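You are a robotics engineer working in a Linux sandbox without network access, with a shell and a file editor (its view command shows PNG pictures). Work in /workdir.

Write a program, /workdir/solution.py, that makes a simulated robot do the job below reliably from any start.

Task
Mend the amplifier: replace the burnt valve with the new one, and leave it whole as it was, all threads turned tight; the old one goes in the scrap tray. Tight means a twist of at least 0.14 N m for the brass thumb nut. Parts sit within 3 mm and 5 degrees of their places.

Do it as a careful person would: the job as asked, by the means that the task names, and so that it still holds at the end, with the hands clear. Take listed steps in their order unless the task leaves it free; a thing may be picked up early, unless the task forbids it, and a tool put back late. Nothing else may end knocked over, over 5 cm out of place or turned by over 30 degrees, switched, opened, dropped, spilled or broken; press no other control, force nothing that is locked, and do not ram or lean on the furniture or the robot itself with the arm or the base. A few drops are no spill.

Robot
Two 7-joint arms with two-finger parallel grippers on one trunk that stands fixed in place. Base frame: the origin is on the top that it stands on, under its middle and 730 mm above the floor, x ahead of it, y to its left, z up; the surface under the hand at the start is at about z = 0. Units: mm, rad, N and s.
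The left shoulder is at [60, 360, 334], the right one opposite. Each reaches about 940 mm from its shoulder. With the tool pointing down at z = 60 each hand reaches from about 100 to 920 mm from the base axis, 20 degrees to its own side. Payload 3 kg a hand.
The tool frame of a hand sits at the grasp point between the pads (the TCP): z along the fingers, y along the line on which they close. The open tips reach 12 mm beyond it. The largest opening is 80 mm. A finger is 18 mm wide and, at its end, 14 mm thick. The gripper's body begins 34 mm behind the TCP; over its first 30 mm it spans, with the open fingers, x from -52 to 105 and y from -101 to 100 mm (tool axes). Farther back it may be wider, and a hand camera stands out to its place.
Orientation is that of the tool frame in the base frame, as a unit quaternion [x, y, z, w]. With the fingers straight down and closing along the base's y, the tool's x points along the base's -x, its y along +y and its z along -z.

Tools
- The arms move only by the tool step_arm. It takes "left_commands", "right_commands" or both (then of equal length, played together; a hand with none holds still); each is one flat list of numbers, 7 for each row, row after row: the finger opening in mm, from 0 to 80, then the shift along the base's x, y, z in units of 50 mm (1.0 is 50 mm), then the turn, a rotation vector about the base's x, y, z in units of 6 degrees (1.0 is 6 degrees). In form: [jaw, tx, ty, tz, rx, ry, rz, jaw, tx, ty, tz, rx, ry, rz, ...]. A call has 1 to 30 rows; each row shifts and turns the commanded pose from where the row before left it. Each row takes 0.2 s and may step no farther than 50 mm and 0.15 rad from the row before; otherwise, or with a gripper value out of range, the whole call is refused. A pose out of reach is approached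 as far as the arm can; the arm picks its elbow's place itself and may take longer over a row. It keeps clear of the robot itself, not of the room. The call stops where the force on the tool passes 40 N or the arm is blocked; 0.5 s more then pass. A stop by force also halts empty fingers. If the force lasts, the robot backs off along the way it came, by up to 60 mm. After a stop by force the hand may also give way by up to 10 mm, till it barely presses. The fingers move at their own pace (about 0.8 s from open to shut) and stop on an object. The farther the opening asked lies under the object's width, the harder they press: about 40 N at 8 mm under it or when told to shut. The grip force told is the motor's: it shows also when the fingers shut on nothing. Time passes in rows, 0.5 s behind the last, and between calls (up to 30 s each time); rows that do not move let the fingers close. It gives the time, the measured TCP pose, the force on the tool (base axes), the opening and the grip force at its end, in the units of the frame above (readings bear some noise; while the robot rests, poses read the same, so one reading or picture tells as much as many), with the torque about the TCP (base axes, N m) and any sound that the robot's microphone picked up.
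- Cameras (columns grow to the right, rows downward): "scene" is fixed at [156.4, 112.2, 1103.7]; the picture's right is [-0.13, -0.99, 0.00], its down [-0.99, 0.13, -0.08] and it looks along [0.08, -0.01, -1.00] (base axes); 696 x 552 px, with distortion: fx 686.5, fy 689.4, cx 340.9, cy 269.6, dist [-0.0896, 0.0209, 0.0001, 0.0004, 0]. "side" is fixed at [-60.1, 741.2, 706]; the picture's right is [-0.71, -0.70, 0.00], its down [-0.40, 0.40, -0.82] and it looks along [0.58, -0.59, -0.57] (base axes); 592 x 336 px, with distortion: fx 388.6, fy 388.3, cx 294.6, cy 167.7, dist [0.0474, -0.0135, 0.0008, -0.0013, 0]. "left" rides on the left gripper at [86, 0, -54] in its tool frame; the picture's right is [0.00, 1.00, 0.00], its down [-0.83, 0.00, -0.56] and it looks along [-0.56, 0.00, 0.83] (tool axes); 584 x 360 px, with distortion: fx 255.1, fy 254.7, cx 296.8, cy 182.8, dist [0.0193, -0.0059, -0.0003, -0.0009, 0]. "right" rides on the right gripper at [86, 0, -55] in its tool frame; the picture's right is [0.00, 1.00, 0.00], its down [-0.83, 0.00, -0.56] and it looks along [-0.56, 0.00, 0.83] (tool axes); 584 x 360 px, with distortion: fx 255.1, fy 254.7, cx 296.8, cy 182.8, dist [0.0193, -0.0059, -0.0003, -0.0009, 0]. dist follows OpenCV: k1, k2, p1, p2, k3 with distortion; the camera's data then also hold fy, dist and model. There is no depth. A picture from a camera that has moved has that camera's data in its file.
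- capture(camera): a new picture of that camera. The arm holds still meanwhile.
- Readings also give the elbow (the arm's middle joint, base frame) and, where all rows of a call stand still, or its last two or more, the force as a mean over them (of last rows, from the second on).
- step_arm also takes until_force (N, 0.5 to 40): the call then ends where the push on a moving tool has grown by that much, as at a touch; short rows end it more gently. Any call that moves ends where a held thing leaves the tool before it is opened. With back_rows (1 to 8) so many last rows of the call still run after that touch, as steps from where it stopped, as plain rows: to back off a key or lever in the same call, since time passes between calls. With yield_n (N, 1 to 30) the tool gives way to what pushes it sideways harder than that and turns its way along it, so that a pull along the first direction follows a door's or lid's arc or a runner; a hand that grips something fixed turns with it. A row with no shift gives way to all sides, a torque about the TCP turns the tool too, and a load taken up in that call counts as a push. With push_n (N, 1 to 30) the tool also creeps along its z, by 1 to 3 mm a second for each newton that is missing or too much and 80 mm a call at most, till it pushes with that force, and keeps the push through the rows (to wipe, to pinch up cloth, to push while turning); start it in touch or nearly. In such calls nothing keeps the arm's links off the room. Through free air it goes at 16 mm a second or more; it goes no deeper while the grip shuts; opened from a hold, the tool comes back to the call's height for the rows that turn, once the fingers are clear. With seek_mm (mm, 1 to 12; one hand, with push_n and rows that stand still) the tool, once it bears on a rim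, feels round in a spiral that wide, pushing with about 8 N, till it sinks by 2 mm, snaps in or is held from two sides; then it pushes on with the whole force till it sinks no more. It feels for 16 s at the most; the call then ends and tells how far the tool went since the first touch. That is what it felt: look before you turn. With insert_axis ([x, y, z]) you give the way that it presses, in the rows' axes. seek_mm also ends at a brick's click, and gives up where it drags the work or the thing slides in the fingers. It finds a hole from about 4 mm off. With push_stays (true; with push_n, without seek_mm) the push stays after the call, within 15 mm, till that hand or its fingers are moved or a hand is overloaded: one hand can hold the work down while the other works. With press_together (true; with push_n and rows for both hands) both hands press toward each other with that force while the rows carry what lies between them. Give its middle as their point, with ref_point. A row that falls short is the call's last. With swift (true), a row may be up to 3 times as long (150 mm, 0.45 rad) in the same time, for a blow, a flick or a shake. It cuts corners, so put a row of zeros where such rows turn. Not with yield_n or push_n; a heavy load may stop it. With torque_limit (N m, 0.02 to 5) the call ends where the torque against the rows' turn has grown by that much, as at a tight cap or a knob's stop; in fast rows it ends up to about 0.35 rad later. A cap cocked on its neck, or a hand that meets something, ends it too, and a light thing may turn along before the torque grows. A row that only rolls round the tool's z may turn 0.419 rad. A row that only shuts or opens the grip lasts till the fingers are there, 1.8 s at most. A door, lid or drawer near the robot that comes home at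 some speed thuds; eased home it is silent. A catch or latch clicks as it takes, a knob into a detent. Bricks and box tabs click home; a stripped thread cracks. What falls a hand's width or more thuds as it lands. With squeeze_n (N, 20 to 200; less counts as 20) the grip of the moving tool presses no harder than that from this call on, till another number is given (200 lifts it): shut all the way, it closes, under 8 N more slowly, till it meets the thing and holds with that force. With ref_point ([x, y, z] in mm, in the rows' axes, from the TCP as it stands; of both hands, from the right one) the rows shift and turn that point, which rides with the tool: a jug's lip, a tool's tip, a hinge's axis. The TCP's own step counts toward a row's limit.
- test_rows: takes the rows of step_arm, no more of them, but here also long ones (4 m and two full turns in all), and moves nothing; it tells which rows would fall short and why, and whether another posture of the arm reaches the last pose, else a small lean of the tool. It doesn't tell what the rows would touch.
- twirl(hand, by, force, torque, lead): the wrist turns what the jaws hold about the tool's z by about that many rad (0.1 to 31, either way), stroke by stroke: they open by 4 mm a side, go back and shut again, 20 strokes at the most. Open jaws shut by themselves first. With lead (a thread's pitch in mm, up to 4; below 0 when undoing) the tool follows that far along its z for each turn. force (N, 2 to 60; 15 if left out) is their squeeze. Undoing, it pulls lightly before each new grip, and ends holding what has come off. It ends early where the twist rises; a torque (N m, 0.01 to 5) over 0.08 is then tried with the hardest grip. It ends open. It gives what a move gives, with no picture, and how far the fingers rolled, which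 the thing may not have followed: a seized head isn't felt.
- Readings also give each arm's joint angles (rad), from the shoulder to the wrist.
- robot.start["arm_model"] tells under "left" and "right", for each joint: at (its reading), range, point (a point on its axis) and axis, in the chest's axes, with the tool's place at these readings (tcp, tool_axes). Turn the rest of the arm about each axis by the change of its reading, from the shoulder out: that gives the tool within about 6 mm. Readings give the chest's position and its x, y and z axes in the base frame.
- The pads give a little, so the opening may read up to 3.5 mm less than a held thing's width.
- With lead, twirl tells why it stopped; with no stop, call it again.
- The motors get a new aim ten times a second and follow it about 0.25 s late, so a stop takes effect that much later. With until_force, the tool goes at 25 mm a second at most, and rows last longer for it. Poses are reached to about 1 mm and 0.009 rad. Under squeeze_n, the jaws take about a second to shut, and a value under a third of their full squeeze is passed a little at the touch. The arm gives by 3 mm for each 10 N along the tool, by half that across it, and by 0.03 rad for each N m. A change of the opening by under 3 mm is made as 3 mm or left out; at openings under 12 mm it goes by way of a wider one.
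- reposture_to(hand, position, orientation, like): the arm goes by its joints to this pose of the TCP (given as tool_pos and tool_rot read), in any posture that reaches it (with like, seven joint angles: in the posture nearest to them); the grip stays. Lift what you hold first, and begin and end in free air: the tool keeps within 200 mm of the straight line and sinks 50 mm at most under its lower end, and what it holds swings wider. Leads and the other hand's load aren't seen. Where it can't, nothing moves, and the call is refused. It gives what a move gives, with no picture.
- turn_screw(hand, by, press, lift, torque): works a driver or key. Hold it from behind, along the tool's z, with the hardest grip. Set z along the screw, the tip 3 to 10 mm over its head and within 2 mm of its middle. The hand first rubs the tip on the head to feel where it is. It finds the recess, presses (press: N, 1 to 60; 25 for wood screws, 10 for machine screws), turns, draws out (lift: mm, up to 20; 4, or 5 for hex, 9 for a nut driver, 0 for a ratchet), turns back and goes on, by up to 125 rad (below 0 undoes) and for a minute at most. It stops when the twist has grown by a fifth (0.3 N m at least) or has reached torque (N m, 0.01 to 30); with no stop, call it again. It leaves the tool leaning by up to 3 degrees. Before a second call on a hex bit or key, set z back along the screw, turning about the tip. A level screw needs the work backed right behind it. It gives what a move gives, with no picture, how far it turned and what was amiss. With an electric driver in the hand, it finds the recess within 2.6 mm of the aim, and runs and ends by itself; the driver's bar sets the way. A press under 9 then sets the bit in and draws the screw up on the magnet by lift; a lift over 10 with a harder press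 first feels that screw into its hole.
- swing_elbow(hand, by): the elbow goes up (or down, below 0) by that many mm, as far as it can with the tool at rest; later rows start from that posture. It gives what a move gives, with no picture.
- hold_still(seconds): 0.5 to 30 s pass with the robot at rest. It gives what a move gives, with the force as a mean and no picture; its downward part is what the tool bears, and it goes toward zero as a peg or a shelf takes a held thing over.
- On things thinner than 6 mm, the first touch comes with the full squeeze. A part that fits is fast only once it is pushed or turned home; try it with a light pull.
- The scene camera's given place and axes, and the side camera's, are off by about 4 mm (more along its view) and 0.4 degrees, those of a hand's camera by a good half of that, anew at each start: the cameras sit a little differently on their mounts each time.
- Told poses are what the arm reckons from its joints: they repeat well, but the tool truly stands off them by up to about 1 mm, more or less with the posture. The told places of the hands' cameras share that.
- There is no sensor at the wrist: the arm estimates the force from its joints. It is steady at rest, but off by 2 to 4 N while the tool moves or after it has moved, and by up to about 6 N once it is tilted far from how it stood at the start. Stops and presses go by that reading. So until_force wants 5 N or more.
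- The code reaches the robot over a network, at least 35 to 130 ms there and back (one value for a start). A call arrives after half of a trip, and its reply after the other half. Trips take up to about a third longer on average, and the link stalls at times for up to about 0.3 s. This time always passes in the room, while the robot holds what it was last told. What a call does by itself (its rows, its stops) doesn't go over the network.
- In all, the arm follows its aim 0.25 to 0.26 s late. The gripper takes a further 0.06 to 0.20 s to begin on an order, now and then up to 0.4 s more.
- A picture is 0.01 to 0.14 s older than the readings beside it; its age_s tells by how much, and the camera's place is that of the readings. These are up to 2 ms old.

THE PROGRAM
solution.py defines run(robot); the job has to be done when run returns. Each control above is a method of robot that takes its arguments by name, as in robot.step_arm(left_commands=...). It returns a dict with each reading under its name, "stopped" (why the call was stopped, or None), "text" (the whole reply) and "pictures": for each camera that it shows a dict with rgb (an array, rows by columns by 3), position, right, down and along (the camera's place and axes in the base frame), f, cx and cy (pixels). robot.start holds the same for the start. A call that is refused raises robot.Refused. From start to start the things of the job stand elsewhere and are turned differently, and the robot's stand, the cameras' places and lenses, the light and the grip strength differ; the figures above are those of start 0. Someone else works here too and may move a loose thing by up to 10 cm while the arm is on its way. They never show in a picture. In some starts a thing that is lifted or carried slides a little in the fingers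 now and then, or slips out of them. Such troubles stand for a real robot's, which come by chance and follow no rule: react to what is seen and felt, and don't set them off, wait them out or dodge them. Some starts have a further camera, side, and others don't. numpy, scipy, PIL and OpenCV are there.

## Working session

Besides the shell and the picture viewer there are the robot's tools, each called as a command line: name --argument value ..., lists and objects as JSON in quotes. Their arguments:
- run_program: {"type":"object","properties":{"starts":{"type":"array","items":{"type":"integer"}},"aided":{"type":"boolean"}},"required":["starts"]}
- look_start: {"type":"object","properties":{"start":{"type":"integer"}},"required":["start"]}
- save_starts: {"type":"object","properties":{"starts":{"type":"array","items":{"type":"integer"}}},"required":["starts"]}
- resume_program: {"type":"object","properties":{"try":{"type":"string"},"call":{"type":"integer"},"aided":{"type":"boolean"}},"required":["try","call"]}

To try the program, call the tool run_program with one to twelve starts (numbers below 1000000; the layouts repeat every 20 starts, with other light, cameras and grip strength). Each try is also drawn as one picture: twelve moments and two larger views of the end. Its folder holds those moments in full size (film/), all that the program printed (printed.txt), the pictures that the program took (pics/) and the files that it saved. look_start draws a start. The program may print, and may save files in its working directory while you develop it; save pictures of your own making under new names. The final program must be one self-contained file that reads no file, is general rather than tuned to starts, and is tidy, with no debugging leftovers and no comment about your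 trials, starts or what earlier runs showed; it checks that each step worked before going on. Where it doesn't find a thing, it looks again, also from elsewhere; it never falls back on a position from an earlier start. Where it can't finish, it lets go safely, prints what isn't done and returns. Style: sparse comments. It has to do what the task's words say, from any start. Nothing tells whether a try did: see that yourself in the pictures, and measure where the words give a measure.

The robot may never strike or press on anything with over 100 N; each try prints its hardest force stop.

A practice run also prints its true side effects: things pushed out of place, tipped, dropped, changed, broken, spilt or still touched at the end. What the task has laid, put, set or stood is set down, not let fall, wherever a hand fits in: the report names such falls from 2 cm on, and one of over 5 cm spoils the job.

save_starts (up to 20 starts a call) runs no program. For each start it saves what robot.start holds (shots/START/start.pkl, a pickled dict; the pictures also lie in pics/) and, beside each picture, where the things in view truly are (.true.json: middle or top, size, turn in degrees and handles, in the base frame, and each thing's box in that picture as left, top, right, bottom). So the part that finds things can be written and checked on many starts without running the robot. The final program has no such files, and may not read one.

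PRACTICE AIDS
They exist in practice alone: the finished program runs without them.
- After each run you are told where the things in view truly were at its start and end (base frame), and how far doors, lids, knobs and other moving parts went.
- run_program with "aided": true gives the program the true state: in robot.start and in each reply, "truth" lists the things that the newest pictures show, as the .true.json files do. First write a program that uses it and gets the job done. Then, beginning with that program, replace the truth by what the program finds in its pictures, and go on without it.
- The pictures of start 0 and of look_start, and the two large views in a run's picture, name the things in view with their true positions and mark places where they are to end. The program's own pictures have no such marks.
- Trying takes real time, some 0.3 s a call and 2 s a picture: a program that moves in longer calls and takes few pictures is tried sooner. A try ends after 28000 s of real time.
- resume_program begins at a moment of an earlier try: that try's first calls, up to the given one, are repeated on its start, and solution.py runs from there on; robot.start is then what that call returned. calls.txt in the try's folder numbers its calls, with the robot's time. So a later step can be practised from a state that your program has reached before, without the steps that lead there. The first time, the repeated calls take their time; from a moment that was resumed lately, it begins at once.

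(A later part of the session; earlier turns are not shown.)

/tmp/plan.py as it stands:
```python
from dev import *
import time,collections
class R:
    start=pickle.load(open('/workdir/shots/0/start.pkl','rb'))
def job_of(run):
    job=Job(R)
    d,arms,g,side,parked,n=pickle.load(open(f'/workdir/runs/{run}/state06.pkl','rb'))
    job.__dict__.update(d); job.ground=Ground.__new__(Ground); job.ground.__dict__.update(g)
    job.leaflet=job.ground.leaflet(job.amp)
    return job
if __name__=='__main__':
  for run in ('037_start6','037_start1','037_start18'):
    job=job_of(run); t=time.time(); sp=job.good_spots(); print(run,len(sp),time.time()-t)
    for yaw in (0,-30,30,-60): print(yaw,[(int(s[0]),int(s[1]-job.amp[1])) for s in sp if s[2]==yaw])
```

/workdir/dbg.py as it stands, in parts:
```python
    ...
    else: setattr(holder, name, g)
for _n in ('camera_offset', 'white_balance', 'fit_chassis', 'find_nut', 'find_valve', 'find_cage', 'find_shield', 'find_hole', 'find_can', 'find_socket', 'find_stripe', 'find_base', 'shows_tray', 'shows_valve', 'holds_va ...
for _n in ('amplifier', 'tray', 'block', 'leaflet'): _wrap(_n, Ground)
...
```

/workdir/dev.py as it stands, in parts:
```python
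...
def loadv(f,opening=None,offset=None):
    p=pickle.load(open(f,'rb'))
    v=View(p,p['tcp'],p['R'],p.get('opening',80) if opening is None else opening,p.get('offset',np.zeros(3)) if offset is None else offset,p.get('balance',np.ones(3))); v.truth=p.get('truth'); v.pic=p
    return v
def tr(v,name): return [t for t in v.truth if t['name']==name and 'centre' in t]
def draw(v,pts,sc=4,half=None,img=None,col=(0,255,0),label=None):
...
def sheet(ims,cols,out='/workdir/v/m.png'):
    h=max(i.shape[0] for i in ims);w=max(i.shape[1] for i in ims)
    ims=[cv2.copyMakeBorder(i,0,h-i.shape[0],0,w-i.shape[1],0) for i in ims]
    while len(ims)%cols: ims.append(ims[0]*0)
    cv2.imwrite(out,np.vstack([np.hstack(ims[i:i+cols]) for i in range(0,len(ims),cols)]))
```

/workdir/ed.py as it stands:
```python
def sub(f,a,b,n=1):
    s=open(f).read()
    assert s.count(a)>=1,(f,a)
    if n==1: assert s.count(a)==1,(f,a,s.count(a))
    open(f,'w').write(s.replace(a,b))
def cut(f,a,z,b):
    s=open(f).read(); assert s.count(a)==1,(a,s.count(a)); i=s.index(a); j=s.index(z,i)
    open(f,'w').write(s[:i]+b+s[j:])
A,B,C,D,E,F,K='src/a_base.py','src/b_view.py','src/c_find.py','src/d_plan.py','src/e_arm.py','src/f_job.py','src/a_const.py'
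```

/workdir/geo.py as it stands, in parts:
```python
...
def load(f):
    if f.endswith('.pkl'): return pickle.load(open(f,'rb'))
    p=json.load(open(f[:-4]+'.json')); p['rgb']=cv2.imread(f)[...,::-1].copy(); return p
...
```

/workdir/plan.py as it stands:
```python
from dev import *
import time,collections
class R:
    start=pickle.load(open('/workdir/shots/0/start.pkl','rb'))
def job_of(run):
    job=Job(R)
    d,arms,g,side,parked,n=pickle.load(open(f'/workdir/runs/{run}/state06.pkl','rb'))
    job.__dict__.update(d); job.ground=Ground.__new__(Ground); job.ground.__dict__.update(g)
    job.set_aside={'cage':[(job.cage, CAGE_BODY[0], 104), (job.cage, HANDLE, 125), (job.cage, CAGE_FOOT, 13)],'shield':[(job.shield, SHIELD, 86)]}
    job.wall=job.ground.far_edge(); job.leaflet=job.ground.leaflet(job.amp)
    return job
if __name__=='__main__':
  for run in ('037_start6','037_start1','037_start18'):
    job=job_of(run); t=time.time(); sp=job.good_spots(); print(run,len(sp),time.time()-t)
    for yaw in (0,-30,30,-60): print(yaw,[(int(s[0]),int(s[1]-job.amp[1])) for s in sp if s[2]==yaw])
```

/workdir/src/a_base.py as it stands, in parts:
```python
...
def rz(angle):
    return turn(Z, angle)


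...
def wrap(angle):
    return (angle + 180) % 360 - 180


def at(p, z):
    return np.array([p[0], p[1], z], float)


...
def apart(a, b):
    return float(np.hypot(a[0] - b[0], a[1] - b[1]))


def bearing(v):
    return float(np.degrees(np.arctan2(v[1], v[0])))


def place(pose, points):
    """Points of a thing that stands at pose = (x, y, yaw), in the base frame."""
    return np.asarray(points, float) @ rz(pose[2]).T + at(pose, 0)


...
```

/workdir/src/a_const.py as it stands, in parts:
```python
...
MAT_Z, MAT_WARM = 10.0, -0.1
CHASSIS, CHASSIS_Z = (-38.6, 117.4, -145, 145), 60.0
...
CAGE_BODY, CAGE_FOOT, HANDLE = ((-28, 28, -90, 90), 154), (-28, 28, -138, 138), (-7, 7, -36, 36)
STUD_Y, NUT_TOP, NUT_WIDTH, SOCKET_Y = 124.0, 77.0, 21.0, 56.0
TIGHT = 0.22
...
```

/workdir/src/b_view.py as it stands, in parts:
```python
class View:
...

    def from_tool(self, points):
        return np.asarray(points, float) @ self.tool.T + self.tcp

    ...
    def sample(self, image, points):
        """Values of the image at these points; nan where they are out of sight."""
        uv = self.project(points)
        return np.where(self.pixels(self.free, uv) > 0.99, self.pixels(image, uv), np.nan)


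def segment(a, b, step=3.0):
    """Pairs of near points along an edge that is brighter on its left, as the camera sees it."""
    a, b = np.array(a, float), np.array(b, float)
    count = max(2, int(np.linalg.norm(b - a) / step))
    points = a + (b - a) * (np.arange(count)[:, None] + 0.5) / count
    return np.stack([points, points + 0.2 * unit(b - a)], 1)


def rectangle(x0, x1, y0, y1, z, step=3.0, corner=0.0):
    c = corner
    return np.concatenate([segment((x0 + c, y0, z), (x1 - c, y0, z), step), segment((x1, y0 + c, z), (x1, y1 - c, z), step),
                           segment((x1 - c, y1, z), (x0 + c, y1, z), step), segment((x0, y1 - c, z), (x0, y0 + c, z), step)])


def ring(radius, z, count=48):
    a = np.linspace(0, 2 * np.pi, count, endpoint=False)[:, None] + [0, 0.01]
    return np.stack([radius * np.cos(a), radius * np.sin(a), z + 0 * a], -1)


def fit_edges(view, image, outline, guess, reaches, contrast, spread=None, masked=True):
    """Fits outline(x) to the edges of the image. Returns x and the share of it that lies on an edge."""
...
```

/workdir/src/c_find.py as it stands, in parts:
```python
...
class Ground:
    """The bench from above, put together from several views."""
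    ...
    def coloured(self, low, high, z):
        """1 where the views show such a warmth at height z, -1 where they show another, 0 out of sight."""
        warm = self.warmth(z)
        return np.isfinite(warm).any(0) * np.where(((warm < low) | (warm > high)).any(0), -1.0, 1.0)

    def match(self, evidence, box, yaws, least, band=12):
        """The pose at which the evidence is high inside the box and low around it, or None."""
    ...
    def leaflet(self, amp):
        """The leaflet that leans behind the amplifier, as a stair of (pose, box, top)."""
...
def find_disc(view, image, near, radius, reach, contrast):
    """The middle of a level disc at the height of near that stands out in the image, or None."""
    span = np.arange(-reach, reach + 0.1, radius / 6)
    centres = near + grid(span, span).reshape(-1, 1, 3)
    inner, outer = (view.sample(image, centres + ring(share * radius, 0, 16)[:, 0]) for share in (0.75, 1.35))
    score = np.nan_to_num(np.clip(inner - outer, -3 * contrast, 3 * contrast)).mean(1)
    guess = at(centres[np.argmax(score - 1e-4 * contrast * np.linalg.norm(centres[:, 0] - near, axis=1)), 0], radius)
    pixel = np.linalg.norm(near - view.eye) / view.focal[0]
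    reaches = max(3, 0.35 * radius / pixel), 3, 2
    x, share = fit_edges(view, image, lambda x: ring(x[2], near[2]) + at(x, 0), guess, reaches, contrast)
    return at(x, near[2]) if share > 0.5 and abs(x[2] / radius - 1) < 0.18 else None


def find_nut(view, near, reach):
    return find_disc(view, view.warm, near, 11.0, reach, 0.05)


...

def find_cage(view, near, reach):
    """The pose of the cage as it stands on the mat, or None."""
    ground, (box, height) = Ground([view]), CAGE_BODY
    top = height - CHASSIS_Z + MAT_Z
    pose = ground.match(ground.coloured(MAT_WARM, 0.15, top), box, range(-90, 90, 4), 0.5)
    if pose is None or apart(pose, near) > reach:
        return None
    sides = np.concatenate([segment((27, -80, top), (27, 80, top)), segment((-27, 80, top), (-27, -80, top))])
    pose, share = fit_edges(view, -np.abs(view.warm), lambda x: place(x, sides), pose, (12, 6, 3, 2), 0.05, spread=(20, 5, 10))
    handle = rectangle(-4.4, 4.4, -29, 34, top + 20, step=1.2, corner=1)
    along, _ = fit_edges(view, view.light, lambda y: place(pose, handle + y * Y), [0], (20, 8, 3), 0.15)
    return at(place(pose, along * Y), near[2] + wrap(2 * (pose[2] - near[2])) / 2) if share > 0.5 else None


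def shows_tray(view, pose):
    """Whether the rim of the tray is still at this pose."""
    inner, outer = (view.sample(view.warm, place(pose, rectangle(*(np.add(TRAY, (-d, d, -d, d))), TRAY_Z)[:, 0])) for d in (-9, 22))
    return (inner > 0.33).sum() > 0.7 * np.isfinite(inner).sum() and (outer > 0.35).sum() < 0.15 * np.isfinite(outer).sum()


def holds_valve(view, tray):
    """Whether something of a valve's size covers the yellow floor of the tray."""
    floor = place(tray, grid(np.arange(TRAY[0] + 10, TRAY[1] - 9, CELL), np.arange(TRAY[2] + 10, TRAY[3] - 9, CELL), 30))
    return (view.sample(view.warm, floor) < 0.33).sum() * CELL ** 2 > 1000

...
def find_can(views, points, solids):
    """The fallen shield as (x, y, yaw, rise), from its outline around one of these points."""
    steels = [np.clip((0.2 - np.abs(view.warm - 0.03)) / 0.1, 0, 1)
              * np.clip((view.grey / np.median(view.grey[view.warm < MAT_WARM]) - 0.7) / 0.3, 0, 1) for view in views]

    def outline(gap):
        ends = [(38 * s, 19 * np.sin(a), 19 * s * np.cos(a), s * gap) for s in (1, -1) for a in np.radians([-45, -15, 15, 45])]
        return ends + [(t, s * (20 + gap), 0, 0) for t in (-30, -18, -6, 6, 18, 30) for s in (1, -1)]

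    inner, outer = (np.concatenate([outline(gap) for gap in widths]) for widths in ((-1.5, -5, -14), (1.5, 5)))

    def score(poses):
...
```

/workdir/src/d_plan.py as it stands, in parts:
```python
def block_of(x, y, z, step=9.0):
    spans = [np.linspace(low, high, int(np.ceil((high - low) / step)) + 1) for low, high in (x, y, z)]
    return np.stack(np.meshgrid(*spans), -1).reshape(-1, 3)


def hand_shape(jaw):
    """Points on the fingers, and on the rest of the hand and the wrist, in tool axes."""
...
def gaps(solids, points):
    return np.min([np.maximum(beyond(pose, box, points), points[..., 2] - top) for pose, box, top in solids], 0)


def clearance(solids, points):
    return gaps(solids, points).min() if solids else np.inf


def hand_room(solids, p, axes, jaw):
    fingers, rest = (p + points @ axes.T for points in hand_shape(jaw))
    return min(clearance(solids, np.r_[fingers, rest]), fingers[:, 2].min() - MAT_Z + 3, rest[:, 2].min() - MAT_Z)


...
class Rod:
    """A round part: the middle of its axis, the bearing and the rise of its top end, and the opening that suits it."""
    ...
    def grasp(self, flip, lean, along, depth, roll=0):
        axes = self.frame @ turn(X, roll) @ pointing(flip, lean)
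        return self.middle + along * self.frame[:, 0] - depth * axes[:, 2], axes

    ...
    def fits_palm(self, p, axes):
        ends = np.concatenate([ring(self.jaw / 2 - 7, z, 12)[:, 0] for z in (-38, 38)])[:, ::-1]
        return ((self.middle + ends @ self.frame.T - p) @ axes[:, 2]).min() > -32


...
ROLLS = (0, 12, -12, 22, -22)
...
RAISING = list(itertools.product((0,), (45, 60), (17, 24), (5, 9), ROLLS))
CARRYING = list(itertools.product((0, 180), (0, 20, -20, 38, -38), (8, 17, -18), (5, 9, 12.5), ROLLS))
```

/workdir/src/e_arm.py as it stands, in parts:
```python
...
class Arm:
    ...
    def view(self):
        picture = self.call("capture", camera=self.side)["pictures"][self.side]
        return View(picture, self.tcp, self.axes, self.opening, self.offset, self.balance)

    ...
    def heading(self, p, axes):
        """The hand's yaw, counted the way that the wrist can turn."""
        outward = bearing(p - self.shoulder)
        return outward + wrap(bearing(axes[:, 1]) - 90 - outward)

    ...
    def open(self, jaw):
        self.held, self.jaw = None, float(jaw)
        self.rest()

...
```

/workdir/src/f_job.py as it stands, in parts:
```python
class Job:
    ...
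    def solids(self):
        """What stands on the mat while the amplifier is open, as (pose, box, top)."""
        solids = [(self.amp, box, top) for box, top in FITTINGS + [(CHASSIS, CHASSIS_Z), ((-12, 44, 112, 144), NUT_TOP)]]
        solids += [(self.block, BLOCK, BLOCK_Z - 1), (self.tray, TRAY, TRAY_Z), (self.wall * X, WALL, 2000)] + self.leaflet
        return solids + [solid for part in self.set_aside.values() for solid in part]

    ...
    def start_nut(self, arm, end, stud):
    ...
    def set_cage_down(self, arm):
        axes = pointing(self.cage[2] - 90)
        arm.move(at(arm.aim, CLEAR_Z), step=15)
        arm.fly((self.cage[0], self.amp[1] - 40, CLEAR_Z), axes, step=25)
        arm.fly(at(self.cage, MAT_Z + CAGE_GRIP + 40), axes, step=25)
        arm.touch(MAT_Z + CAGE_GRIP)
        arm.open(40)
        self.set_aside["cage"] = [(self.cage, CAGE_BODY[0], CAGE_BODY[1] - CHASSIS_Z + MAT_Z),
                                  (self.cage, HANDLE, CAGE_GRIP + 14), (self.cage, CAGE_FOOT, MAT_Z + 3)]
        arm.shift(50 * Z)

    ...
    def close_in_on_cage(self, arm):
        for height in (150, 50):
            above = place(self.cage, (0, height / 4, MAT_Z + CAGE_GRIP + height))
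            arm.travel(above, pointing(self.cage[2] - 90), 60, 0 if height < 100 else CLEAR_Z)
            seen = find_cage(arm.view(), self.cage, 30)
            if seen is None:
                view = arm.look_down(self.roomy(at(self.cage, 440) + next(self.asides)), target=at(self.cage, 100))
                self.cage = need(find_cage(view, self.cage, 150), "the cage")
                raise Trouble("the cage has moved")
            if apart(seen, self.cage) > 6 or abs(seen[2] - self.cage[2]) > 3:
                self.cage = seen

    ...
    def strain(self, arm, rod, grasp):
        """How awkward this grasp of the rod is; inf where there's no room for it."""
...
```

```bash
cd /workdir && cat > /tmp/a.py <<'E'
from dev import *
ims=[]
for fn in sorted(glob.glob('runs/054_start149/*start_nut.pkl'))+sorted(glob.glob('runs/054_start14[357]/*start_nut.pkl')):
    v=loadv(fn); near=v.tcp-3.6*Z
    r=find_nut(v,near,6)
    x,share=fit_edges(v,v.warm,lambda x: ring(x[2],near[2])+at(x,0),at(near,11),(7,3,2),0.05)
    print(fn,near,r,x,share,[t['centre'] for t in tr(v,'brass thumb nut')])
    ims.append(draw(v,ring(11,near[2],24)[:,0]+at(near,0),3,45,label=fn[9:24]))
sheet(ims,4)
E
PYTHONPATH=. python /tmp/a.py
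```

```text
Traceback (most recent call last):
  File "/tmp/a.py", line 1, in <module>
    from dev import *
  File "/workdir/dev.py", line 4, in <module>
    for f in sorted(glob.glob('/workdir/src/[a-z]_*.py')): exec(compile(open(f).read(),f,'exec'))
                                                           ~~~~^^^^^^^^^^^^^^^^^^^^^^^^^^^^^^^^^^
  File "/workdir/src/a_base.py", line 6, in <module>
    import cv2
ModuleNotFoundError: No module named 'cv2'
```

View /workdir/v/m.png

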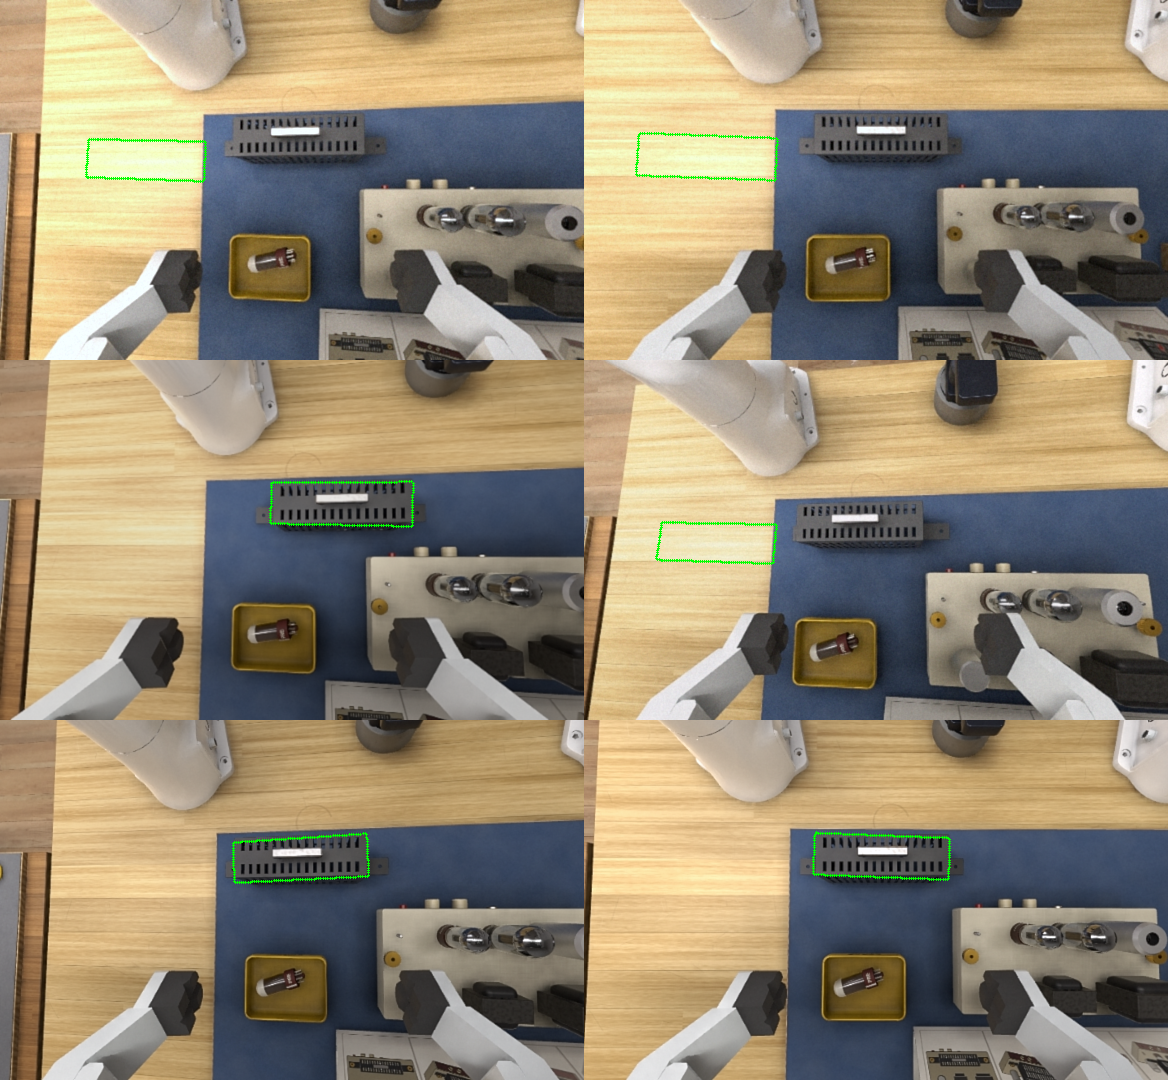

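```bash
cd /workdir && python /tmp/a.py
```

```text
runs/054_start149/p0324_l_start_nut.pkl [352.8   2.8  98.4] [352.75   2.86  98.4 ] [352.83   3.33  10.61] 0.7391304347826086 [[382.0, 257.0, 67.0], [353.0, 2.0, 91.0]]
runs/054_start149/p0406_r_start_nut.pkl [354.6 247.7  98.7] None [356.37 248.35  10.8 ] 1.0 [[354.0, 249.0, 91.0], [353.0, 1.0, 70.0]]
runs/054_start149/p0426_r_start_nut.pkl [355.1 248.2  98.8] None [357.28 248.76  10.83] 1.0 [[355.0, 249.0, 92.0], [353.0, 1.0, 70.0]]
runs/054_start149/p0446_r_start_nut.pkl [355.1 248.1  98. ] [357.02 249.06  98.  ] [357.07 249.07  10.86] 1.0 [[355.0, 249.0, 91.0], [353.0, 1.0, 70.0]]
runs/054_start143/p0350_l_start_nut.pkl [352.7 -96.2  98.6] [352.93 -95.33  98.6 ] [353.32 -94.79  10.35] 0.8695652173913043 [[383.0, 154.0, 67.0], [352.0, -97.0, 88.0]]
runs/054_start143/p0431_r_start_nut.pkl [353.3 149.8  97.6] [355.03 150.39  97.6 ] [355.01 150.38  10.84] 0.9523809523809523 [[354.0, 149.0, 91.0], [352.0, -99.0, 70.0]]
runs/054_start145/p0339_l_start_nut.pkl [355.9 -47.6  98.3] [356.78 -48.87  98.3 ] [356.6  -48.31  10.59] 0.9545454545454546 [[384.0, 208.0, 67.0], [355.0, -49.0, 91.0]]
runs/054_start145/p0424_r_start_nut.pkl [353.6 196.3  98.8] [353.43 194.07  98.8 ] [353.44 194.08  10.69] 1.0 [[352.0, 197.0, 91.0], [353.0, -49.0, 70.0]]
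runs/054_start147/p0335_l_start_nut.pkl [353.8 -46.9  98.6] [353.4  -46.29  98.6 ] [353.84 -46.25  10.86] 0.7391304347826086 [[382.0, 208.0, 67.0], [353.0, -48.0, 91.0]]
runs/054_start147/p0423_r_start_nut.pkl [356.6 196.4  98.6] [359.61 195.81  98.6 ] [359.59 195.81  10.62] 0.9545454545454546 [[355.0, 199.0, 88.0], [352.0, -49.0, 70.0]]
```

View /workdir/v/m.png

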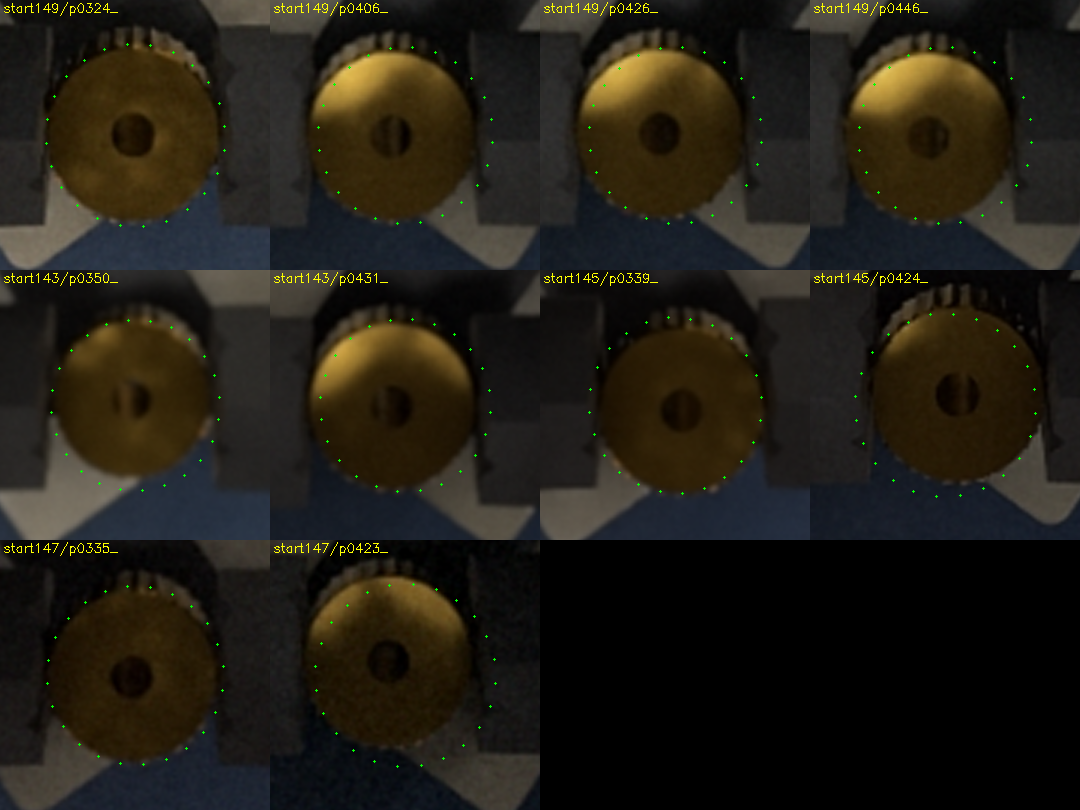

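```bash
cd /workdir && python - <<'E'
from ed import *
sub(C, '''    x, share = fit_edges(view, image, lambda x: ring(x[2], near[2]) + at(x, 0), guess, reaches, contrast)
    return at(x, near[2]) if share > 0.5 and abs(x[2] / radius - 1) < 0.18 else None
''', '''    for start in (guess, near):
        x, share = fit_edges(view, image, lambda x: ring(x[2], near[2]) + at(x, 0), at(start, radius), reaches, contrast)
        if share > 0.5 and abs(x[2] / radius - 1) < 0.18:
            return at(x, near[2])
    return None
''')
sub(C, '''    guess = at(centres[np.argmax(score - 1e-4 * contrast * np.linalg.norm(centres[:, 0] - near, axis=1)), 0], radius)
''', '''    guess = centres[np.argmax(score - 1e-4 * contrast * np.linalg.norm(centres[:, 0] - near, axis=1)), 0]
''')
cut(C, 'def find_cage(view, near, reach):', 'def shows_tray', '''def find_cage(view, near, reach):
    """The rough pose of the cage as it stands on the mat, or None."""
    ground = Ground([view])
    evidence = ground.coloured(MAT_WARM, 0.15, PARKED_CAGE_Z)
    evidence[view.sample(view.grey, ground.points + PARKED_CAGE_Z * Z) > 1.8 * view.mat_grey()] = -1
    pose = ground.match(evidence, CAGE_BODY[0], range(-90, 90, 3), 0.45)
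    if pose is None or apart(pose, near) > reach:
        return None
    return at(pose, near[2] + wrap(2 * (pose[2] - near[2])) / 2)


def fit_cage(view, near):
    """The pose of the cage from its sides and its handle as seen from close above, or None."""
    pose, top = find_cage(view, near, 30), PARKED_CAGE_Z
    if pose is None:
        return None
    sides = np.concatenate([segment((27, -80, top), (27, 80, top)), segment((-27, 80, top), (-27, -80, top))])
    pose, share = fit_edges(view, -np.abs(view.warm), lambda x: place(x, sides), pose, (12, 6, 3, 2), 0.05, spread=(20, 5, 10))
    handle = rectangle(-4.4, 4.4, -29, 34, top + 20, step=1.2, corner=1)
    along, _ = fit_edges(view, view.light, lambda y: place(pose, handle + y * Y), [0], (20, 8, 3), 0.15)
    return at(place(pose, along * Y), pose[2]) if share > 0.5 else None


''')
sub(C, "np.median(view.grey[view.warm < MAT_WARM])", "view.mat_grey()")
sub(B, '''    def from_tool(self, points):''', '''    def mat_grey(self):
        return np.median(self.grey[self.warm <= max(MAT_WARM, self.warm.min())])

    def from_tool(self, points):''')
sub(K, "STUD_Y, NUT_TOP,", "PARKED_CAGE_Z = CAGE_BODY[1] - CHASSIS_Z + MAT_Z\nSTUD_Y, NUT_TOP,")
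sub(F, "CAGE_BODY[1] - CHASSIS_Z + MAT_Z", "PARKED_CAGE_Z")
sub(F, "seen = find_cage(arm.view(), self.cage, 30)", "seen = fit_cage(arm.view(), self.cage)")
sub('dbg.py', "'find_cage', ", "'find_cage', 'fit_cage', ")
E
cat > /tmp/a.py <<'E'
from dev import *
import re
n=0;errs=[]
for fn in sorted(glob.glob('runs/0[45]*/*_put_on_cage.pkl')+glob.glob('runs/054*/*close_in_on_cage.pkl'))[::1]:
    v=loadv(fn)
    if not v.truth: continue
    t=tr(v,'valve cage')
    if not t: continue
    c=at(t[0]['centre'],t[0]['yaw']+90)
    if apart(v.tcp,c)>50 or abs(wrap(bearing(v.tool[:,1])-c[2]))>8: continue
    r=fit_cage(v,c); n+=1
    if r is None: print('miss',fn,v.tcp,c)
    else: errs.append(r-c)
errs=np.array(errs);print(n,errs.mean(0),errs.std(0),np.abs(errs).max(0))
n=0;errs=[]
for fn in sorted(glob.glob('runs/054*/*_look_down.pkl')):
    v=loadv(fn)
    if 'close_in_on_cage' not in v.pic['where']: continue
    t=tr(v,'valve cage'); c=at(t[0]['centre'],t[0]['yaw']+90)
    r=find_cage(v,c,150); n+=1
    if r is None: print('miss',fn)
    else: errs.append(r-c)
errs=np.array(errs);print(n,errs.mean(0),errs.std(0),np.abs(errs).max(0))
E
time python /tmp/a.py
```

```text
miss runs/048_start120/p0311_l_put_on_cage.pkl [ 243.8 -104.3  270.8] [ 246. -142.    0.]
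74 [-0.34  0.04 -0.04] [0.69 0.87 0.3 ] [2.32 2.32 0.75]
35 [ 2.29 -1.09  0.  ] [2.24 1.76 0.  ] [8. 4. 0.]
real	2m24.019s
user	2m21.614s
sys	0m2.347s
```

```bash
cd /workdir && cat > /tmp/b.py <<'E'
from plan import *
self=job_of('054_start141'); self.set_aside.pop('shield')
print(self.amp,self.tray,self.leaflet[:3],self.nuts)
for yaw in (146,326):
  rod=Rod(np.array([464,-108,30.]),yaw,0,54)
  res=[]
  for g in CARRYING+RAISING:
    p,axes=rod.grasp(*g)
    fingers,rest=(p+pts@axes.T for pts in hand_shape(54))
    S=self.solids()
    cl=[min(clearance([s],np.r_[fingers,rest]),99) for s in S]
    res.append((round(hand_room(S,p,axes,54),1),g,rod.fits_palm(p,axes),int(np.argmin(cl)),[round(self.strain(a,rod,g),1) for a in (self.left,self.right)]))
  res.sort(key=lambda r:-r[0])
  for r in res[:10]: print(r)
for i,s in enumerate(S[:11]): print(i,s[1:])
E
python /tmp/b.py
```

```text
[352.72  73.78   0.08] [ 440. -216.    0.] [((0, 0, 0), (np.float64(506.0), np.float64(756.0), np.float64(-140.0), np.float64(286.0)), 38.0), ((0, 0, 0), (np.float64(526.0), np.float64(756.0), np.float64(-140.0), np.float64(286.0)), 66.0), ((0, 0, 0), (np.float64(546.0), np.float64(756.0), np.float64(-140.0), np.float64(286.0)), 94.0)] {1: array([381.5, 205. ,  74. ]), -1: array([353.98, -47.85,  77.  ])}
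(np.float64(2.5), (0, 0, 8, 5, -12), np.True_, 4, [inf, inf])
(np.float64(2.5), (180, 0, 8, 5, 0), np.True_, 4, [inf, inf])
(np.float64(2.5), (180, 0, 8, 5, -12), np.True_, 4, [inf, inf])
(np.float64(2.5), (180, 0, 8, 9, 0), np.True_, 4, [inf, inf])
(np.float64(2.5), (180, 0, 8, 12.5, 0), np.True_, 4, [inf, inf])
(np.float64(2.0), (0, 0, 8, 9, -12), np.True_, 4, [inf, inf])
(np.float64(2.0), (180, 0, 8, 9, -12), np.True_, 4, [inf, inf])
(np.float64(1.6), (0, 0, 8, 12.5, -12), np.True_, 4, [inf, inf])
(np.float64(1.6), (180, 0, 8, 12.5, -12), np.True_, 4, [inf, inf])
(np.float64(-0.3), (0, -20, 8, 9, -12), np.True_, 11, [inf, inf])
(np.float64(-1.3), (180, 20, 8, 9, 12), np.True_, 7, [inf, inf])
(np.float64(-1.5), (180, 20, 8, 5, 12), np.True_, 7, [inf, inf])
(np.float64(-2.2), (180, 20, 8, 12.5, 12), np.True_, 1, [inf, inf])
(np.float64(-2.7), (0, 0, 8, 5, 12), np.True_, 7, [inf, inf])
(np.float64(-2.7), (180, 0, 8, 5, 12), np.True_, 7, [inf, inf])
(np.float64(-2.9), (0, 0, 8, 9, 12), np.True_, 7, [inf, inf])
(np.float64(-2.9), (180, 0, 8, 9, 12), np.True_, 7, [inf, inf])
(np.float64(-3.5), (0, 0, 8, 12.5, 12), np.True_, 7, [inf, inf])
(np.float64(-3.5), (180, 0, 8, 12.5, 12), np.True_, 7, [inf, inf])
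(np.float64(-4.0), (0, 0, 8, 12.5, 22), np.True_, 7, [inf, inf])
0 ((44, 112, -45, 126), 122)
1 ((68, 102, -113, -79), 113)
2 ((-20, 20, -74, 20), 140)
3 ((-53, -37, -135, -20), 50)
4 ((-38.6, 117.4, -145, 145), 60.0)
5 ((-12, 44, 112, 144), 77.0)
6 ((-22, 22, -22, 22), 25.0)
7 ((-50, 50, -65, 65), 38.0)
8 ((0, 1000, -2000, 2000), 2000)
9 ((np.float64(506.0), np.float64(756.0), np.float64(-140.0), np.float64(286.0)), 38.0)
10 ((np.float64(526.0), np.float64(756.0), np.float64(-140.0), np.float64(286.0)), 66.0)
```

```bash
cd /workdir && for d in runs/0{37,41,44,48,53,54}_*; do grep -B1 "TROUBLE ('a part slipped" $d/log.txt | grep -v "^--" | grep -v TROUBLE | sed -E "s/ F \[.*\] op/ op/; s/ j \[[^]]*\]//; s/ +/ /g" | cut -c1-130 | sed "s|^|${d#runs/} |"; done
```

```text
037_start16 240 355.1 l stand_valve_up/lay_valve_down/fly at [389.3 303.7 68.1] op 0.0 5.3 ['stopped in row 2 (left hand): the held thing left
041_start22 66 93.1 r attempt/take_off_nut/lay_nut_down at [386.1 205. 101.6] op 8.3 0.0 ['stopped in row 3 (right hand): the held thing left 
041_start39 120 181.0 l attempt/take_off_nut/lay_nut_down at [351.2 -48.7 101.6] op 15.0 0.1 ['stopped in row 2 (left hand): the held thing le
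044_start22 289 418.9 r put_on_shield/travel/fly at [ 402.1 -109.8 177.8] op 15.5 0.0 ['stopped in row 4 (right hand): the held thing left the
048_start123 153 235.9 r attempt/take_off_shield/set_shield_down at [351.5 80.7 234.7] op 23.8 0.1 ['stopped in row 5 (right hand): the held th
048_start125 66 95.6 r attempt/take_off_nut/lay_nut_down at [385.2 203.4 101.6] op 12.4 0.0 ['stopped in row 3 (right hand): the held thing lef
048_start133 142 208.8 l attempt/take_off_cage {'until_force': 16} at [351.6 73.8 190.6] op 0.0 28.7 ['stopped in row 4 (left hand): the held t
054_start141 121 181.1 l attempt/take_off_nut/lay_nut_down at [382.2 -57.7 102.3] op 10.8 0.0 ['stopped in row 2 (left hand): the held thing le
054_start141 138 205.0 l attempt/take_off_cage/set_cage_down at [349.2 74.9 237.6] op 0.0 32.7 ['stopped in row 4 (left hand): the held thing l
054_start141 168 260.7 r set_shield_down/travel/fly at [ 398.3 -110.2 227.3] op 19.9 0.2 ['heard: thud', 'stopped in row 1 (right hand): the he
```

```bash
cd /workdir && cat > /tmp/b.py <<'E'
from plan import *
rng=np.random.default_rng(0)
self=job_of('054_start141'); self.set_aside.pop('shield'); S=self.solids()
poses=[]
while len(poses)<150:
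    p=at(np.array([400,-110])+rng.normal(0,45,2),rng.uniform(0,360))
    pts=place(p,block_of((-38,38),(-19,19),(30,30)))
    if clearance(S,pts)>0: poses.append(p)
def ok(rod,g,room):
    p,axes=rod.grasp(*g)
    return rod.fits_palm(p,axes) and hand_room(S,p,axes,rod.jaw)>room and any(
      270<apart(p-210*axes[:,2],a.shoulder)<795 and abs(a.heading(p,axes)-bearing(p-a.shoulder))<150 for a in (self.left,self.right))
G2=list(itertools.product((0,180),(0,20,-20,38,-38),(0,12,-12,24,-24),(5,9,12.5),ROLLS))
G3=list(itertools.product((0,180),(0,20,-20,38,-38),(8,17,-18,-6,28,-28),(5,9,12.5,17),ROLLS+(32,-32)))
for name,G,jaw,room in (('now',CARRYING+RAISING,54,4),('jaw49',CARRYING+RAISING,49,4),('jaw49 r1',CARRYING+RAISING,49,1),('G2 r1',G2,49,1),('G3 r1',G3,49,1)):
    bad=[p for p in poses if not any(ok(Rod(at(p,30),p[2],0,jaw),g,room) for g in G)]
    print(name,len(bad),[tuple(int(x) for x in b) for b in bad[:40]],flush=True)
E
time python /tmp/b.py
```

```text
now 104 [(405, -115, 14), (440, -105, 358), (358, -130, 234), (354, -119, 48), (345, -110, 21), (353, -156, 103), (413, -114, 154), (390, -129, 202), (356, -249, 292), (443, -115, 8), (335, -118, 49), (432, -99, 168), (351, -176, 301), (356, -137, 269), (348, -117, 82), (455, -96, 180), (348, -187, 234), (383, -106, 174), (338, -120, 269), (345, -158, 306), (446, -117, 339), (453, -125, 355), (334, -135, 117), (352, -187, 116), (369, -141, 32), (322, -161, 247), (373, -141, 235), (371, -114, 45), (423, -128, 5), (394, -110, 178), (395, -108, 197), (351, -118, 293), (348, -118, 44), (353, -122, 267), (395, -106, 17), (380, -116, 34), (454, -103, 213), (328, -143, 31), (353, -137, 97), (383, -114, 222)]
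jaw49 99 [(405, -115, 14), (440, -105, 358), (358, -130, 234), (354, -119, 48), (345, -110, 21), (353, -156, 103), (413, -114, 154), (390, -129, 202), (443, -115, 8), (335, -118, 49), (432, -99, 168), (351, -176, 301), (356, -137, 269), (348, -117, 82), (455, -96, 180), (348, -187, 234), (383, -106, 174), (338, -120, 269), (345, -158, 306), (446, -117, 339), (453, -125, 355), (334, -135, 117), (352, -187, 116), (322, -161, 247), (373, -141, 235), (423, -128, 5), (394, -110, 178), (395, -108, 197), (351, -118, 293), (348, -118, 44), (353, -122, 267), (395, -106, 17), (380, -116, 34), (454, -103, 213), (328, -143, 31), (353, -137, 97), (383, -114, 222), (397, -99, 356), (359, -126, 225), (414, -110, 165)]
jaw49 r1 73 [(405, -115, 14), (440, -105, 358), (413, -114, 154), (390, -129, 202), (443, -115, 8), (432, -99, 168), (356, -137, 269), (455, -96, 180), (348, -187, 234), (383, -106, 174), (338, -120, 269), (345, -158, 306), (446, -117, 339), (453, -125, 355), (334, -135, 117), (352, -187, 116), (322, -161, 247), (373, -141, 235), (423, -128, 5), (380, -116, 34), (454, -103, 213), (383, -114, 222), (397, -99, 356), (414, -110, 165), (387, -93, 359), (412, -101, 349), (459, -113, 358), (351, -102, 1), (384, -123, 25), (323, -104, 2), (453, -112, 184), (411, -100, 168), (348, -166, 227), (402, -102, 345), (330, -157, 256), (319, -145, 318), (335, -118, 80), (329, -141, 124), (390, -129, 206), (332, -114, 284)]
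G2 r1 59 [(405, -115, 14), (440, -105, 358), (413, -114, 154), (390, -129, 202), (443, -115, 8), (432, -99, 168), (348, -117, 82), (455, -96, 180), (348, -187, 234), (383, -106, 174), (446, -117, 339), (453, -125, 355), (322, -161, 247), (373, -141, 235), (423, -128, 5), (454, -103, 213), (397, -99, 356), (414, -110, 165), (387, -93, 359), (412, -101, 349), (459, -113, 358), (351, -102, 1), (323, -104, 2), (453, -112, 184), (411, -100, 168), (348, -166, 227), (402, -102, 345), (330, -157, 256), (341, -143, 120), (329, -141, 124), (390, -129, 206), (332, -114, 284), (406, -111, 341), (420, -98, 180), (415, -111, 6), (345, -133, 72), (342, -160, 267), (452, -124, 356), (349, -134, 249), (325, -110, 206)]
G3 r1 33 [(405, -115, 14), (440, -105, 358), (443, -115, 8), (432, -99, 168), (455, -96, 180), (446, -117, 339), (453, -125, 355), (322, -161, 247), (423, -128, 5), (397, -99, 356), (414, -110, 165), (387, -93, 359), (412, -101, 349), (459, -113, 358), (453, -112, 184), (411, -100, 168), (402, -102, 345), (390, -129, 206), (406, -111, 341), (420, -98, 180), (415, -111, 6), (452, -124, 356), (435, -117, 186), (309, -150, 98), (376, -99, 167), (436, -115, 181), (456, -119, 11), (396, -101, 4), (424, -115, 342), (301, -150, 82), (420, -124, 173), (412, -113, 5), (410, -105, 0)]
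real	6m35.667s
user	6m35.673s
sys	0m0.064s
```

```bash
cd /workdir && nproc; cat mc.py; cat moved.py; python moved.py 2>&1 | tail -30
```

```text
2
from plan import *
rng=np.random.default_rng(0)
def surf(rod,r=20,h=38):
    a=np.linspace(0,2*np.pi,16,endpoint=False)
    return np.array([rod.middle+rod.frame@(t,r*np.cos(b),r*np.sin(b)) for t in np.linspace(-h,h,9) for b in a])
def fall(job,spot,yaw,d):
    solids=[(p,b,104 if t==125 else t) for p,b,t in job.solids()]
    u=rz(yaw)[:,0]
    for k in np.linspace(0,d,8):
        if clearance(solids,surf(Rod(at(spot+k*u,48),0,90,54)))<3: return None
    if not job.ground.covers(at(spot+d*u,0)[None]+ring(20,0,8)[:,0]): return None
    pivot=at(spot+(d+20)*u,10); last=None
    for rise in range(90,-1,-3):
        fr=rz(yaw)@ry(-rise); rod=Rod(pivot+fr@(38,0,20),yaw,rise,54)
        if clearance(solids,surf(rod))<0: break
        last=(rod,rise)
    return last
if __name__=='__main__':
  for run in ('044_start25','044_start100','044_start103'):
    job=job_of(run); job.shield=None; y0=job.amp[1]
    for spot in ((402,y0-185),(440,y0-185),(620,y0-325),(590,y0-325)):
        out=[]
        for yaw in range(0,360,15):
            for d in (55,67,80):
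                f=fall(job,at(spot,0),yaw,d)
                if f is None: continue
                rod,rise=f
                if rise>66: out.append((yaw,d,rise,'up')); continue
                r=cheapest(RAISING,lambda g: job.strain(job.right,rod,g),1); c=cheapest(CARRYING,lambda g: min(job.strain(job.right,rod,g),job.strain(job.left,rod,g)),1)
                out.append((yaw,d,rise,'R' if r else 'C%.0f'%c[0][0] if c else 'none'))
        print(run,np.round(spot),collections.Counter(o[3][0] for o in out),[o for o in out if o[3]!='R'][:14])
import re,glob,sys,ast
import numpy as np
for f in sorted(glob.glob('runs/0*/log.txt')):
    if int(f[5:8])<int(sys.argv[1]): continue
    last={}; n=0; held=False; since={}
    for l in open(f):
        m=re.match(r'(\d+) ([\d.]+) ([lr]) (\S*) .* op ([\d.]+) ([\d.]+)',l)
        if m:
            n=int(m.group(1)); w=m.group(4)
            if float(m.group(6))>10:
                for k in since: since[k].add(w)
        if l.startswith('   TRUTH'):
            for k,c,y,t in ast.literal_eval(l[9:].strip()):
                if k in last and np.hypot(c[0]-last[k][0][0],c[1]-last[k][0][1])>12:
                    key={'valve cage':'cage','valve shield':'shield','burnt valve':'tray|burnt','new valve':'valve_up|plug|lay_valve|grasp_valve|in_block'}.get(k,'nut' if 'nut' in k else 'zzz')
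                    if not any(re.search(key,s) for s in since[k]): print(f[5:-8],n,k,last[k],'->',(c,y,t))
                last[k]=(c,y,t); since[k]=set()
Traceback (most recent call last):
  File "/workdir/moved.py", line 4, in <module>
    if int(f[5:8])<int(sys.argv[1]): continue
                       ~~~~~~~~^^^
IndexError: list index out of range
```

```bash
cd /workdir && python moved.py 37 2>&1 | cut -c1-150 | tail -30
```

```text
037_start12 244 new valve ([328.0, 355.0, 25.0], 2.0, 92) -> ([272.0, 339.0, 25.0], -2.0, 92)
037_start2 249 new valve ([437.0, 415.0, 25.0], -1.0, 92) -> ([397.0, 369.0, 25.0], -36.0, 92)
037_start8 282 leaflet ([604.0, 25.0, 143.0], -90.0, 0) -> ([615.0, 20.0, 143.0], -92.0, 0)
041_start25 232 new valve ([337.0, 354.0, 25.0], -1.0, 92) -> ([316.0, 289.0, 24.0], 153.0, 94)
041_start25 238 new valve ([316.0, 289.0, 24.0], 153.0, 94) -> ([313.0, 277.0, 24.0], 151.0, 93)
041_start27 219 new valve ([386.0, 324.0, 25.0], -87.0, 92) -> ([337.0, 379.0, 24.0], -161.0, 93)
041_start27 225 new valve ([337.0, 379.0, 24.0], -161.0, 93) -> ([324.0, 404.0, 25.0], -68.0, 92)
041_start33 230 new valve ([315.0, 356.0, 25.0], -2.0, 92) -> ([363.0, 409.0, 25.0], 74.0, 91)
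042_start27 2 new valve ([323.0, 404.0, 82.0], 109.0, 76) -> ([430.0, 323.0, 104.0], 144.0, 30)
042_start27 4 new valve ([430.0, 323.0, 104.0], 144.0, 30) -> ([431.0, 311.0, 104.0], 104.0, 17)
044_start100 310 valve shield ([402.0, -60.0, 48.0], -90.0, 0) -> ([374.0, -59.0, 49.0], -90.0, 2)
044_start104 255 new valve ([437.0, 414.0, 25.0], -1.0, 92) -> ([363.0, 435.0, 24.0], -100.0, 93)
044_start104 261 new valve ([363.0, 435.0, 24.0], -100.0, 93) -> ([343.0, 441.0, 24.0], -100.0, 93)
044_start25 286 valve shield ([402.0, -109.0, 48.0], -90.0, 0) -> ([358.0, -110.0, 48.0], -91.0, 1)
044_start25 291 valve shield ([358.0, -110.0, 48.0], -91.0, 1) -> ([311.0, -111.0, 50.0], -92.0, 49)
044_start39 200 new valve ([341.0, 285.0, 25.0], 145.0, 92) -> ([327.0, 363.0, 24.0], 88.0, 94)
045_start25 286 valve shield ([402.0, -109.0, 48.0], -90.0, 0) -> ([358.0, -110.0, 48.0], -91.0, 1)
045_start25 292 valve shield ([358.0, -110.0, 48.0], -91.0, 1) -> ([311.0, -111.0, 50.0], -92.0, 49)
046_start25 286 valve shield ([402.0, -109.0, 48.0], -90.0, 0) -> ([330.0, -111.0, 53.0], -92.0, 23)
046_start25 291 valve shield ([330.0, -111.0, 53.0], -92.0, 23) -> ([311.0, -111.0, 50.0], -92.0, 49)
047_start27 218 new valve ([386.0, 324.0, 25.0], -87.0, 92) -> ([350.0, 375.0, 25.0], -79.0, 92)
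047_start27 227 new valve ([350.0, 375.0, 25.0], -79.0, 92) -> ([324.0, 404.0, 25.0], -68.0, 92)
047_start27 261 new valve ([432.0, 308.0, 55.0], 103.0, 17) -> ([439.0, 261.0, 25.0], -87.0, 92)
049_start25 286 valve shield ([402.0, -109.0, 48.0], -90.0, 0) -> ([311.0, -111.0, 50.0], -92.0, 49)
050_start100 310 valve shield ([402.0, -60.0, 48.0], -90.0, 0) -> ([343.0, -59.0, 51.0], -91.0, 12)
050_start100 317 valve shield ([343.0, -59.0, 51.0], -91.0, 12) -> ([313.0, -58.0, 49.0], -91.0, 51)
051_start100 310 valve shield ([402.0, -60.0, 48.0], -90.0, 0) -> ([382.0, -60.0, 49.0], -90.0, 2)
054_start148 301 valve shield ([400.0, -160.0, 48.0], -90.0, 0) -> ([362.0, -163.0, 48.0], -92.0, 0)
054_start148 306 valve shield ([362.0, -163.0, 48.0], -92.0, 0) -> ([323.0, -165.0, 48.0], -91.0, 0)
```

```bash
cd /workdir && cat > /tmp/b.py <<'E'
from plan import *
import functools, dev
rng=np.random.default_rng(0)
self=job_of('054_start141'); self.set_aside.pop('shield'); S=self.solids()
poses=[]
while len(poses)<120:
    p=at(np.array([400,-110])+rng.normal(0,45,2),rng.uniform(0,360))
    pts=place(p,block_of((-38,38),(-19,19),(30,30)))
    if clearance(S,pts)>0: poses.append(p)
G=list(itertools.product((0,180),(0,20,-20,38,-38),(8,17,-18,-6,28,-28),(5,9,12.5,17),ROLLS+(32,-32)))
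r0=Rod(np.zeros(3),0,0,49); F,Rr=hand_shape(49); nf=len(F); H=np.r_[F,Rr]
g0=[r0.grasp(*g) for g in G]; fit=np.array([r0.fits_palm(*g) for g in g0])
P=np.array([p+H@a.T for p,a in g0]).astype(np.float32); W=np.array([p-210*a[:,2] for p,a in g0]); hd=np.array([bearing(a[:,1])-90 for p,a in g0])
low=np.minimum(P[:,:nf,2].min(1)+30-MAT_Z+3,P[:,nf:,2].min(1)+30-MAT_Z)
rooms=[]
for p in poses:
    Q=P@rz(p[2]).T.astype(np.float32)+at(p,30).astype(np.float32); w=W@rz(p[2]).T+at(p,30)
    room=np.minimum(gaps(S[:6]+S[7:8]+S[9:13]+S[-3:],Q).min(1),low)
    reach=np.zeros(len(G),bool)
    for a in (self.left,self.right):
        d=np.hypot(*(w-a.shoulder)[:,:2].T); reach|=(d>270)&(d<795)&(np.abs(wrap(hd+p[2]-bearing(p-a.shoulder)))<150)
    rooms.append(np.where(fit&reach,room,-99))
pickle.dump((poses,G,np.array(rooms)),open('/tmp/rooms.pkl','wb'))
E
time python /tmp/b.py; cat > /tmp/c.py <<'E'
import pickle,numpy as np
poses,G,R=pickle.load(open('/tmp/rooms.pkl','rb')); G=np.array(G)
al=lambda *v: np.isin(G[:,2],v); de=lambda *v: np.isin(G[:,3],v); ro=np.abs(G[:,4])<30
base=al(8,17,-18)&de(5,9,12.5)&ro
for n,m in (('base',base),('+along-6',al(8,17,-18,-6)&de(5,9,12.5)&ro),('+along28',al(8,17,-18,28,-28)&de(5,9,12.5)&ro),('+alongall',de(5,9,12.5)&ro),('+d17',al(8,17,-18)&ro),('+roll32',al(8,17,-18)&de(5,9,12.5)),('all but d17',de(5,9,12.5)),('all but roll',ro),('all',G[:,0]>=0)):
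    print(n,[int((R[:,m].max(1)>t).sum()) for t in (4,2,1,0,-2,-4)],'of',len(R))
E
python /tmp/c.py
```

```text
base [40, 59, 64, 69, 88, 102] of 120
+along-6 [40, 61, 66, 72, 89, 102] of 120
+along28 [49, 70, 73, 79, 94, 110] of 120
+alongall [49, 72, 75, 81, 95, 110] of 120
+d17 [51, 65, 84, 89, 103, 110] of 120
+roll32 [40, 60, 64, 69, 89, 104] of 120
all but d17 [49, 72, 75, 81, 97, 111] of 120
all but roll [61, 78, 92, 97, 111, 114] of 120
all [61, 79, 94, 99, 113, 115] of 120
real	1m44.039s
user	1m17.069s
sys	0m27.007s
```

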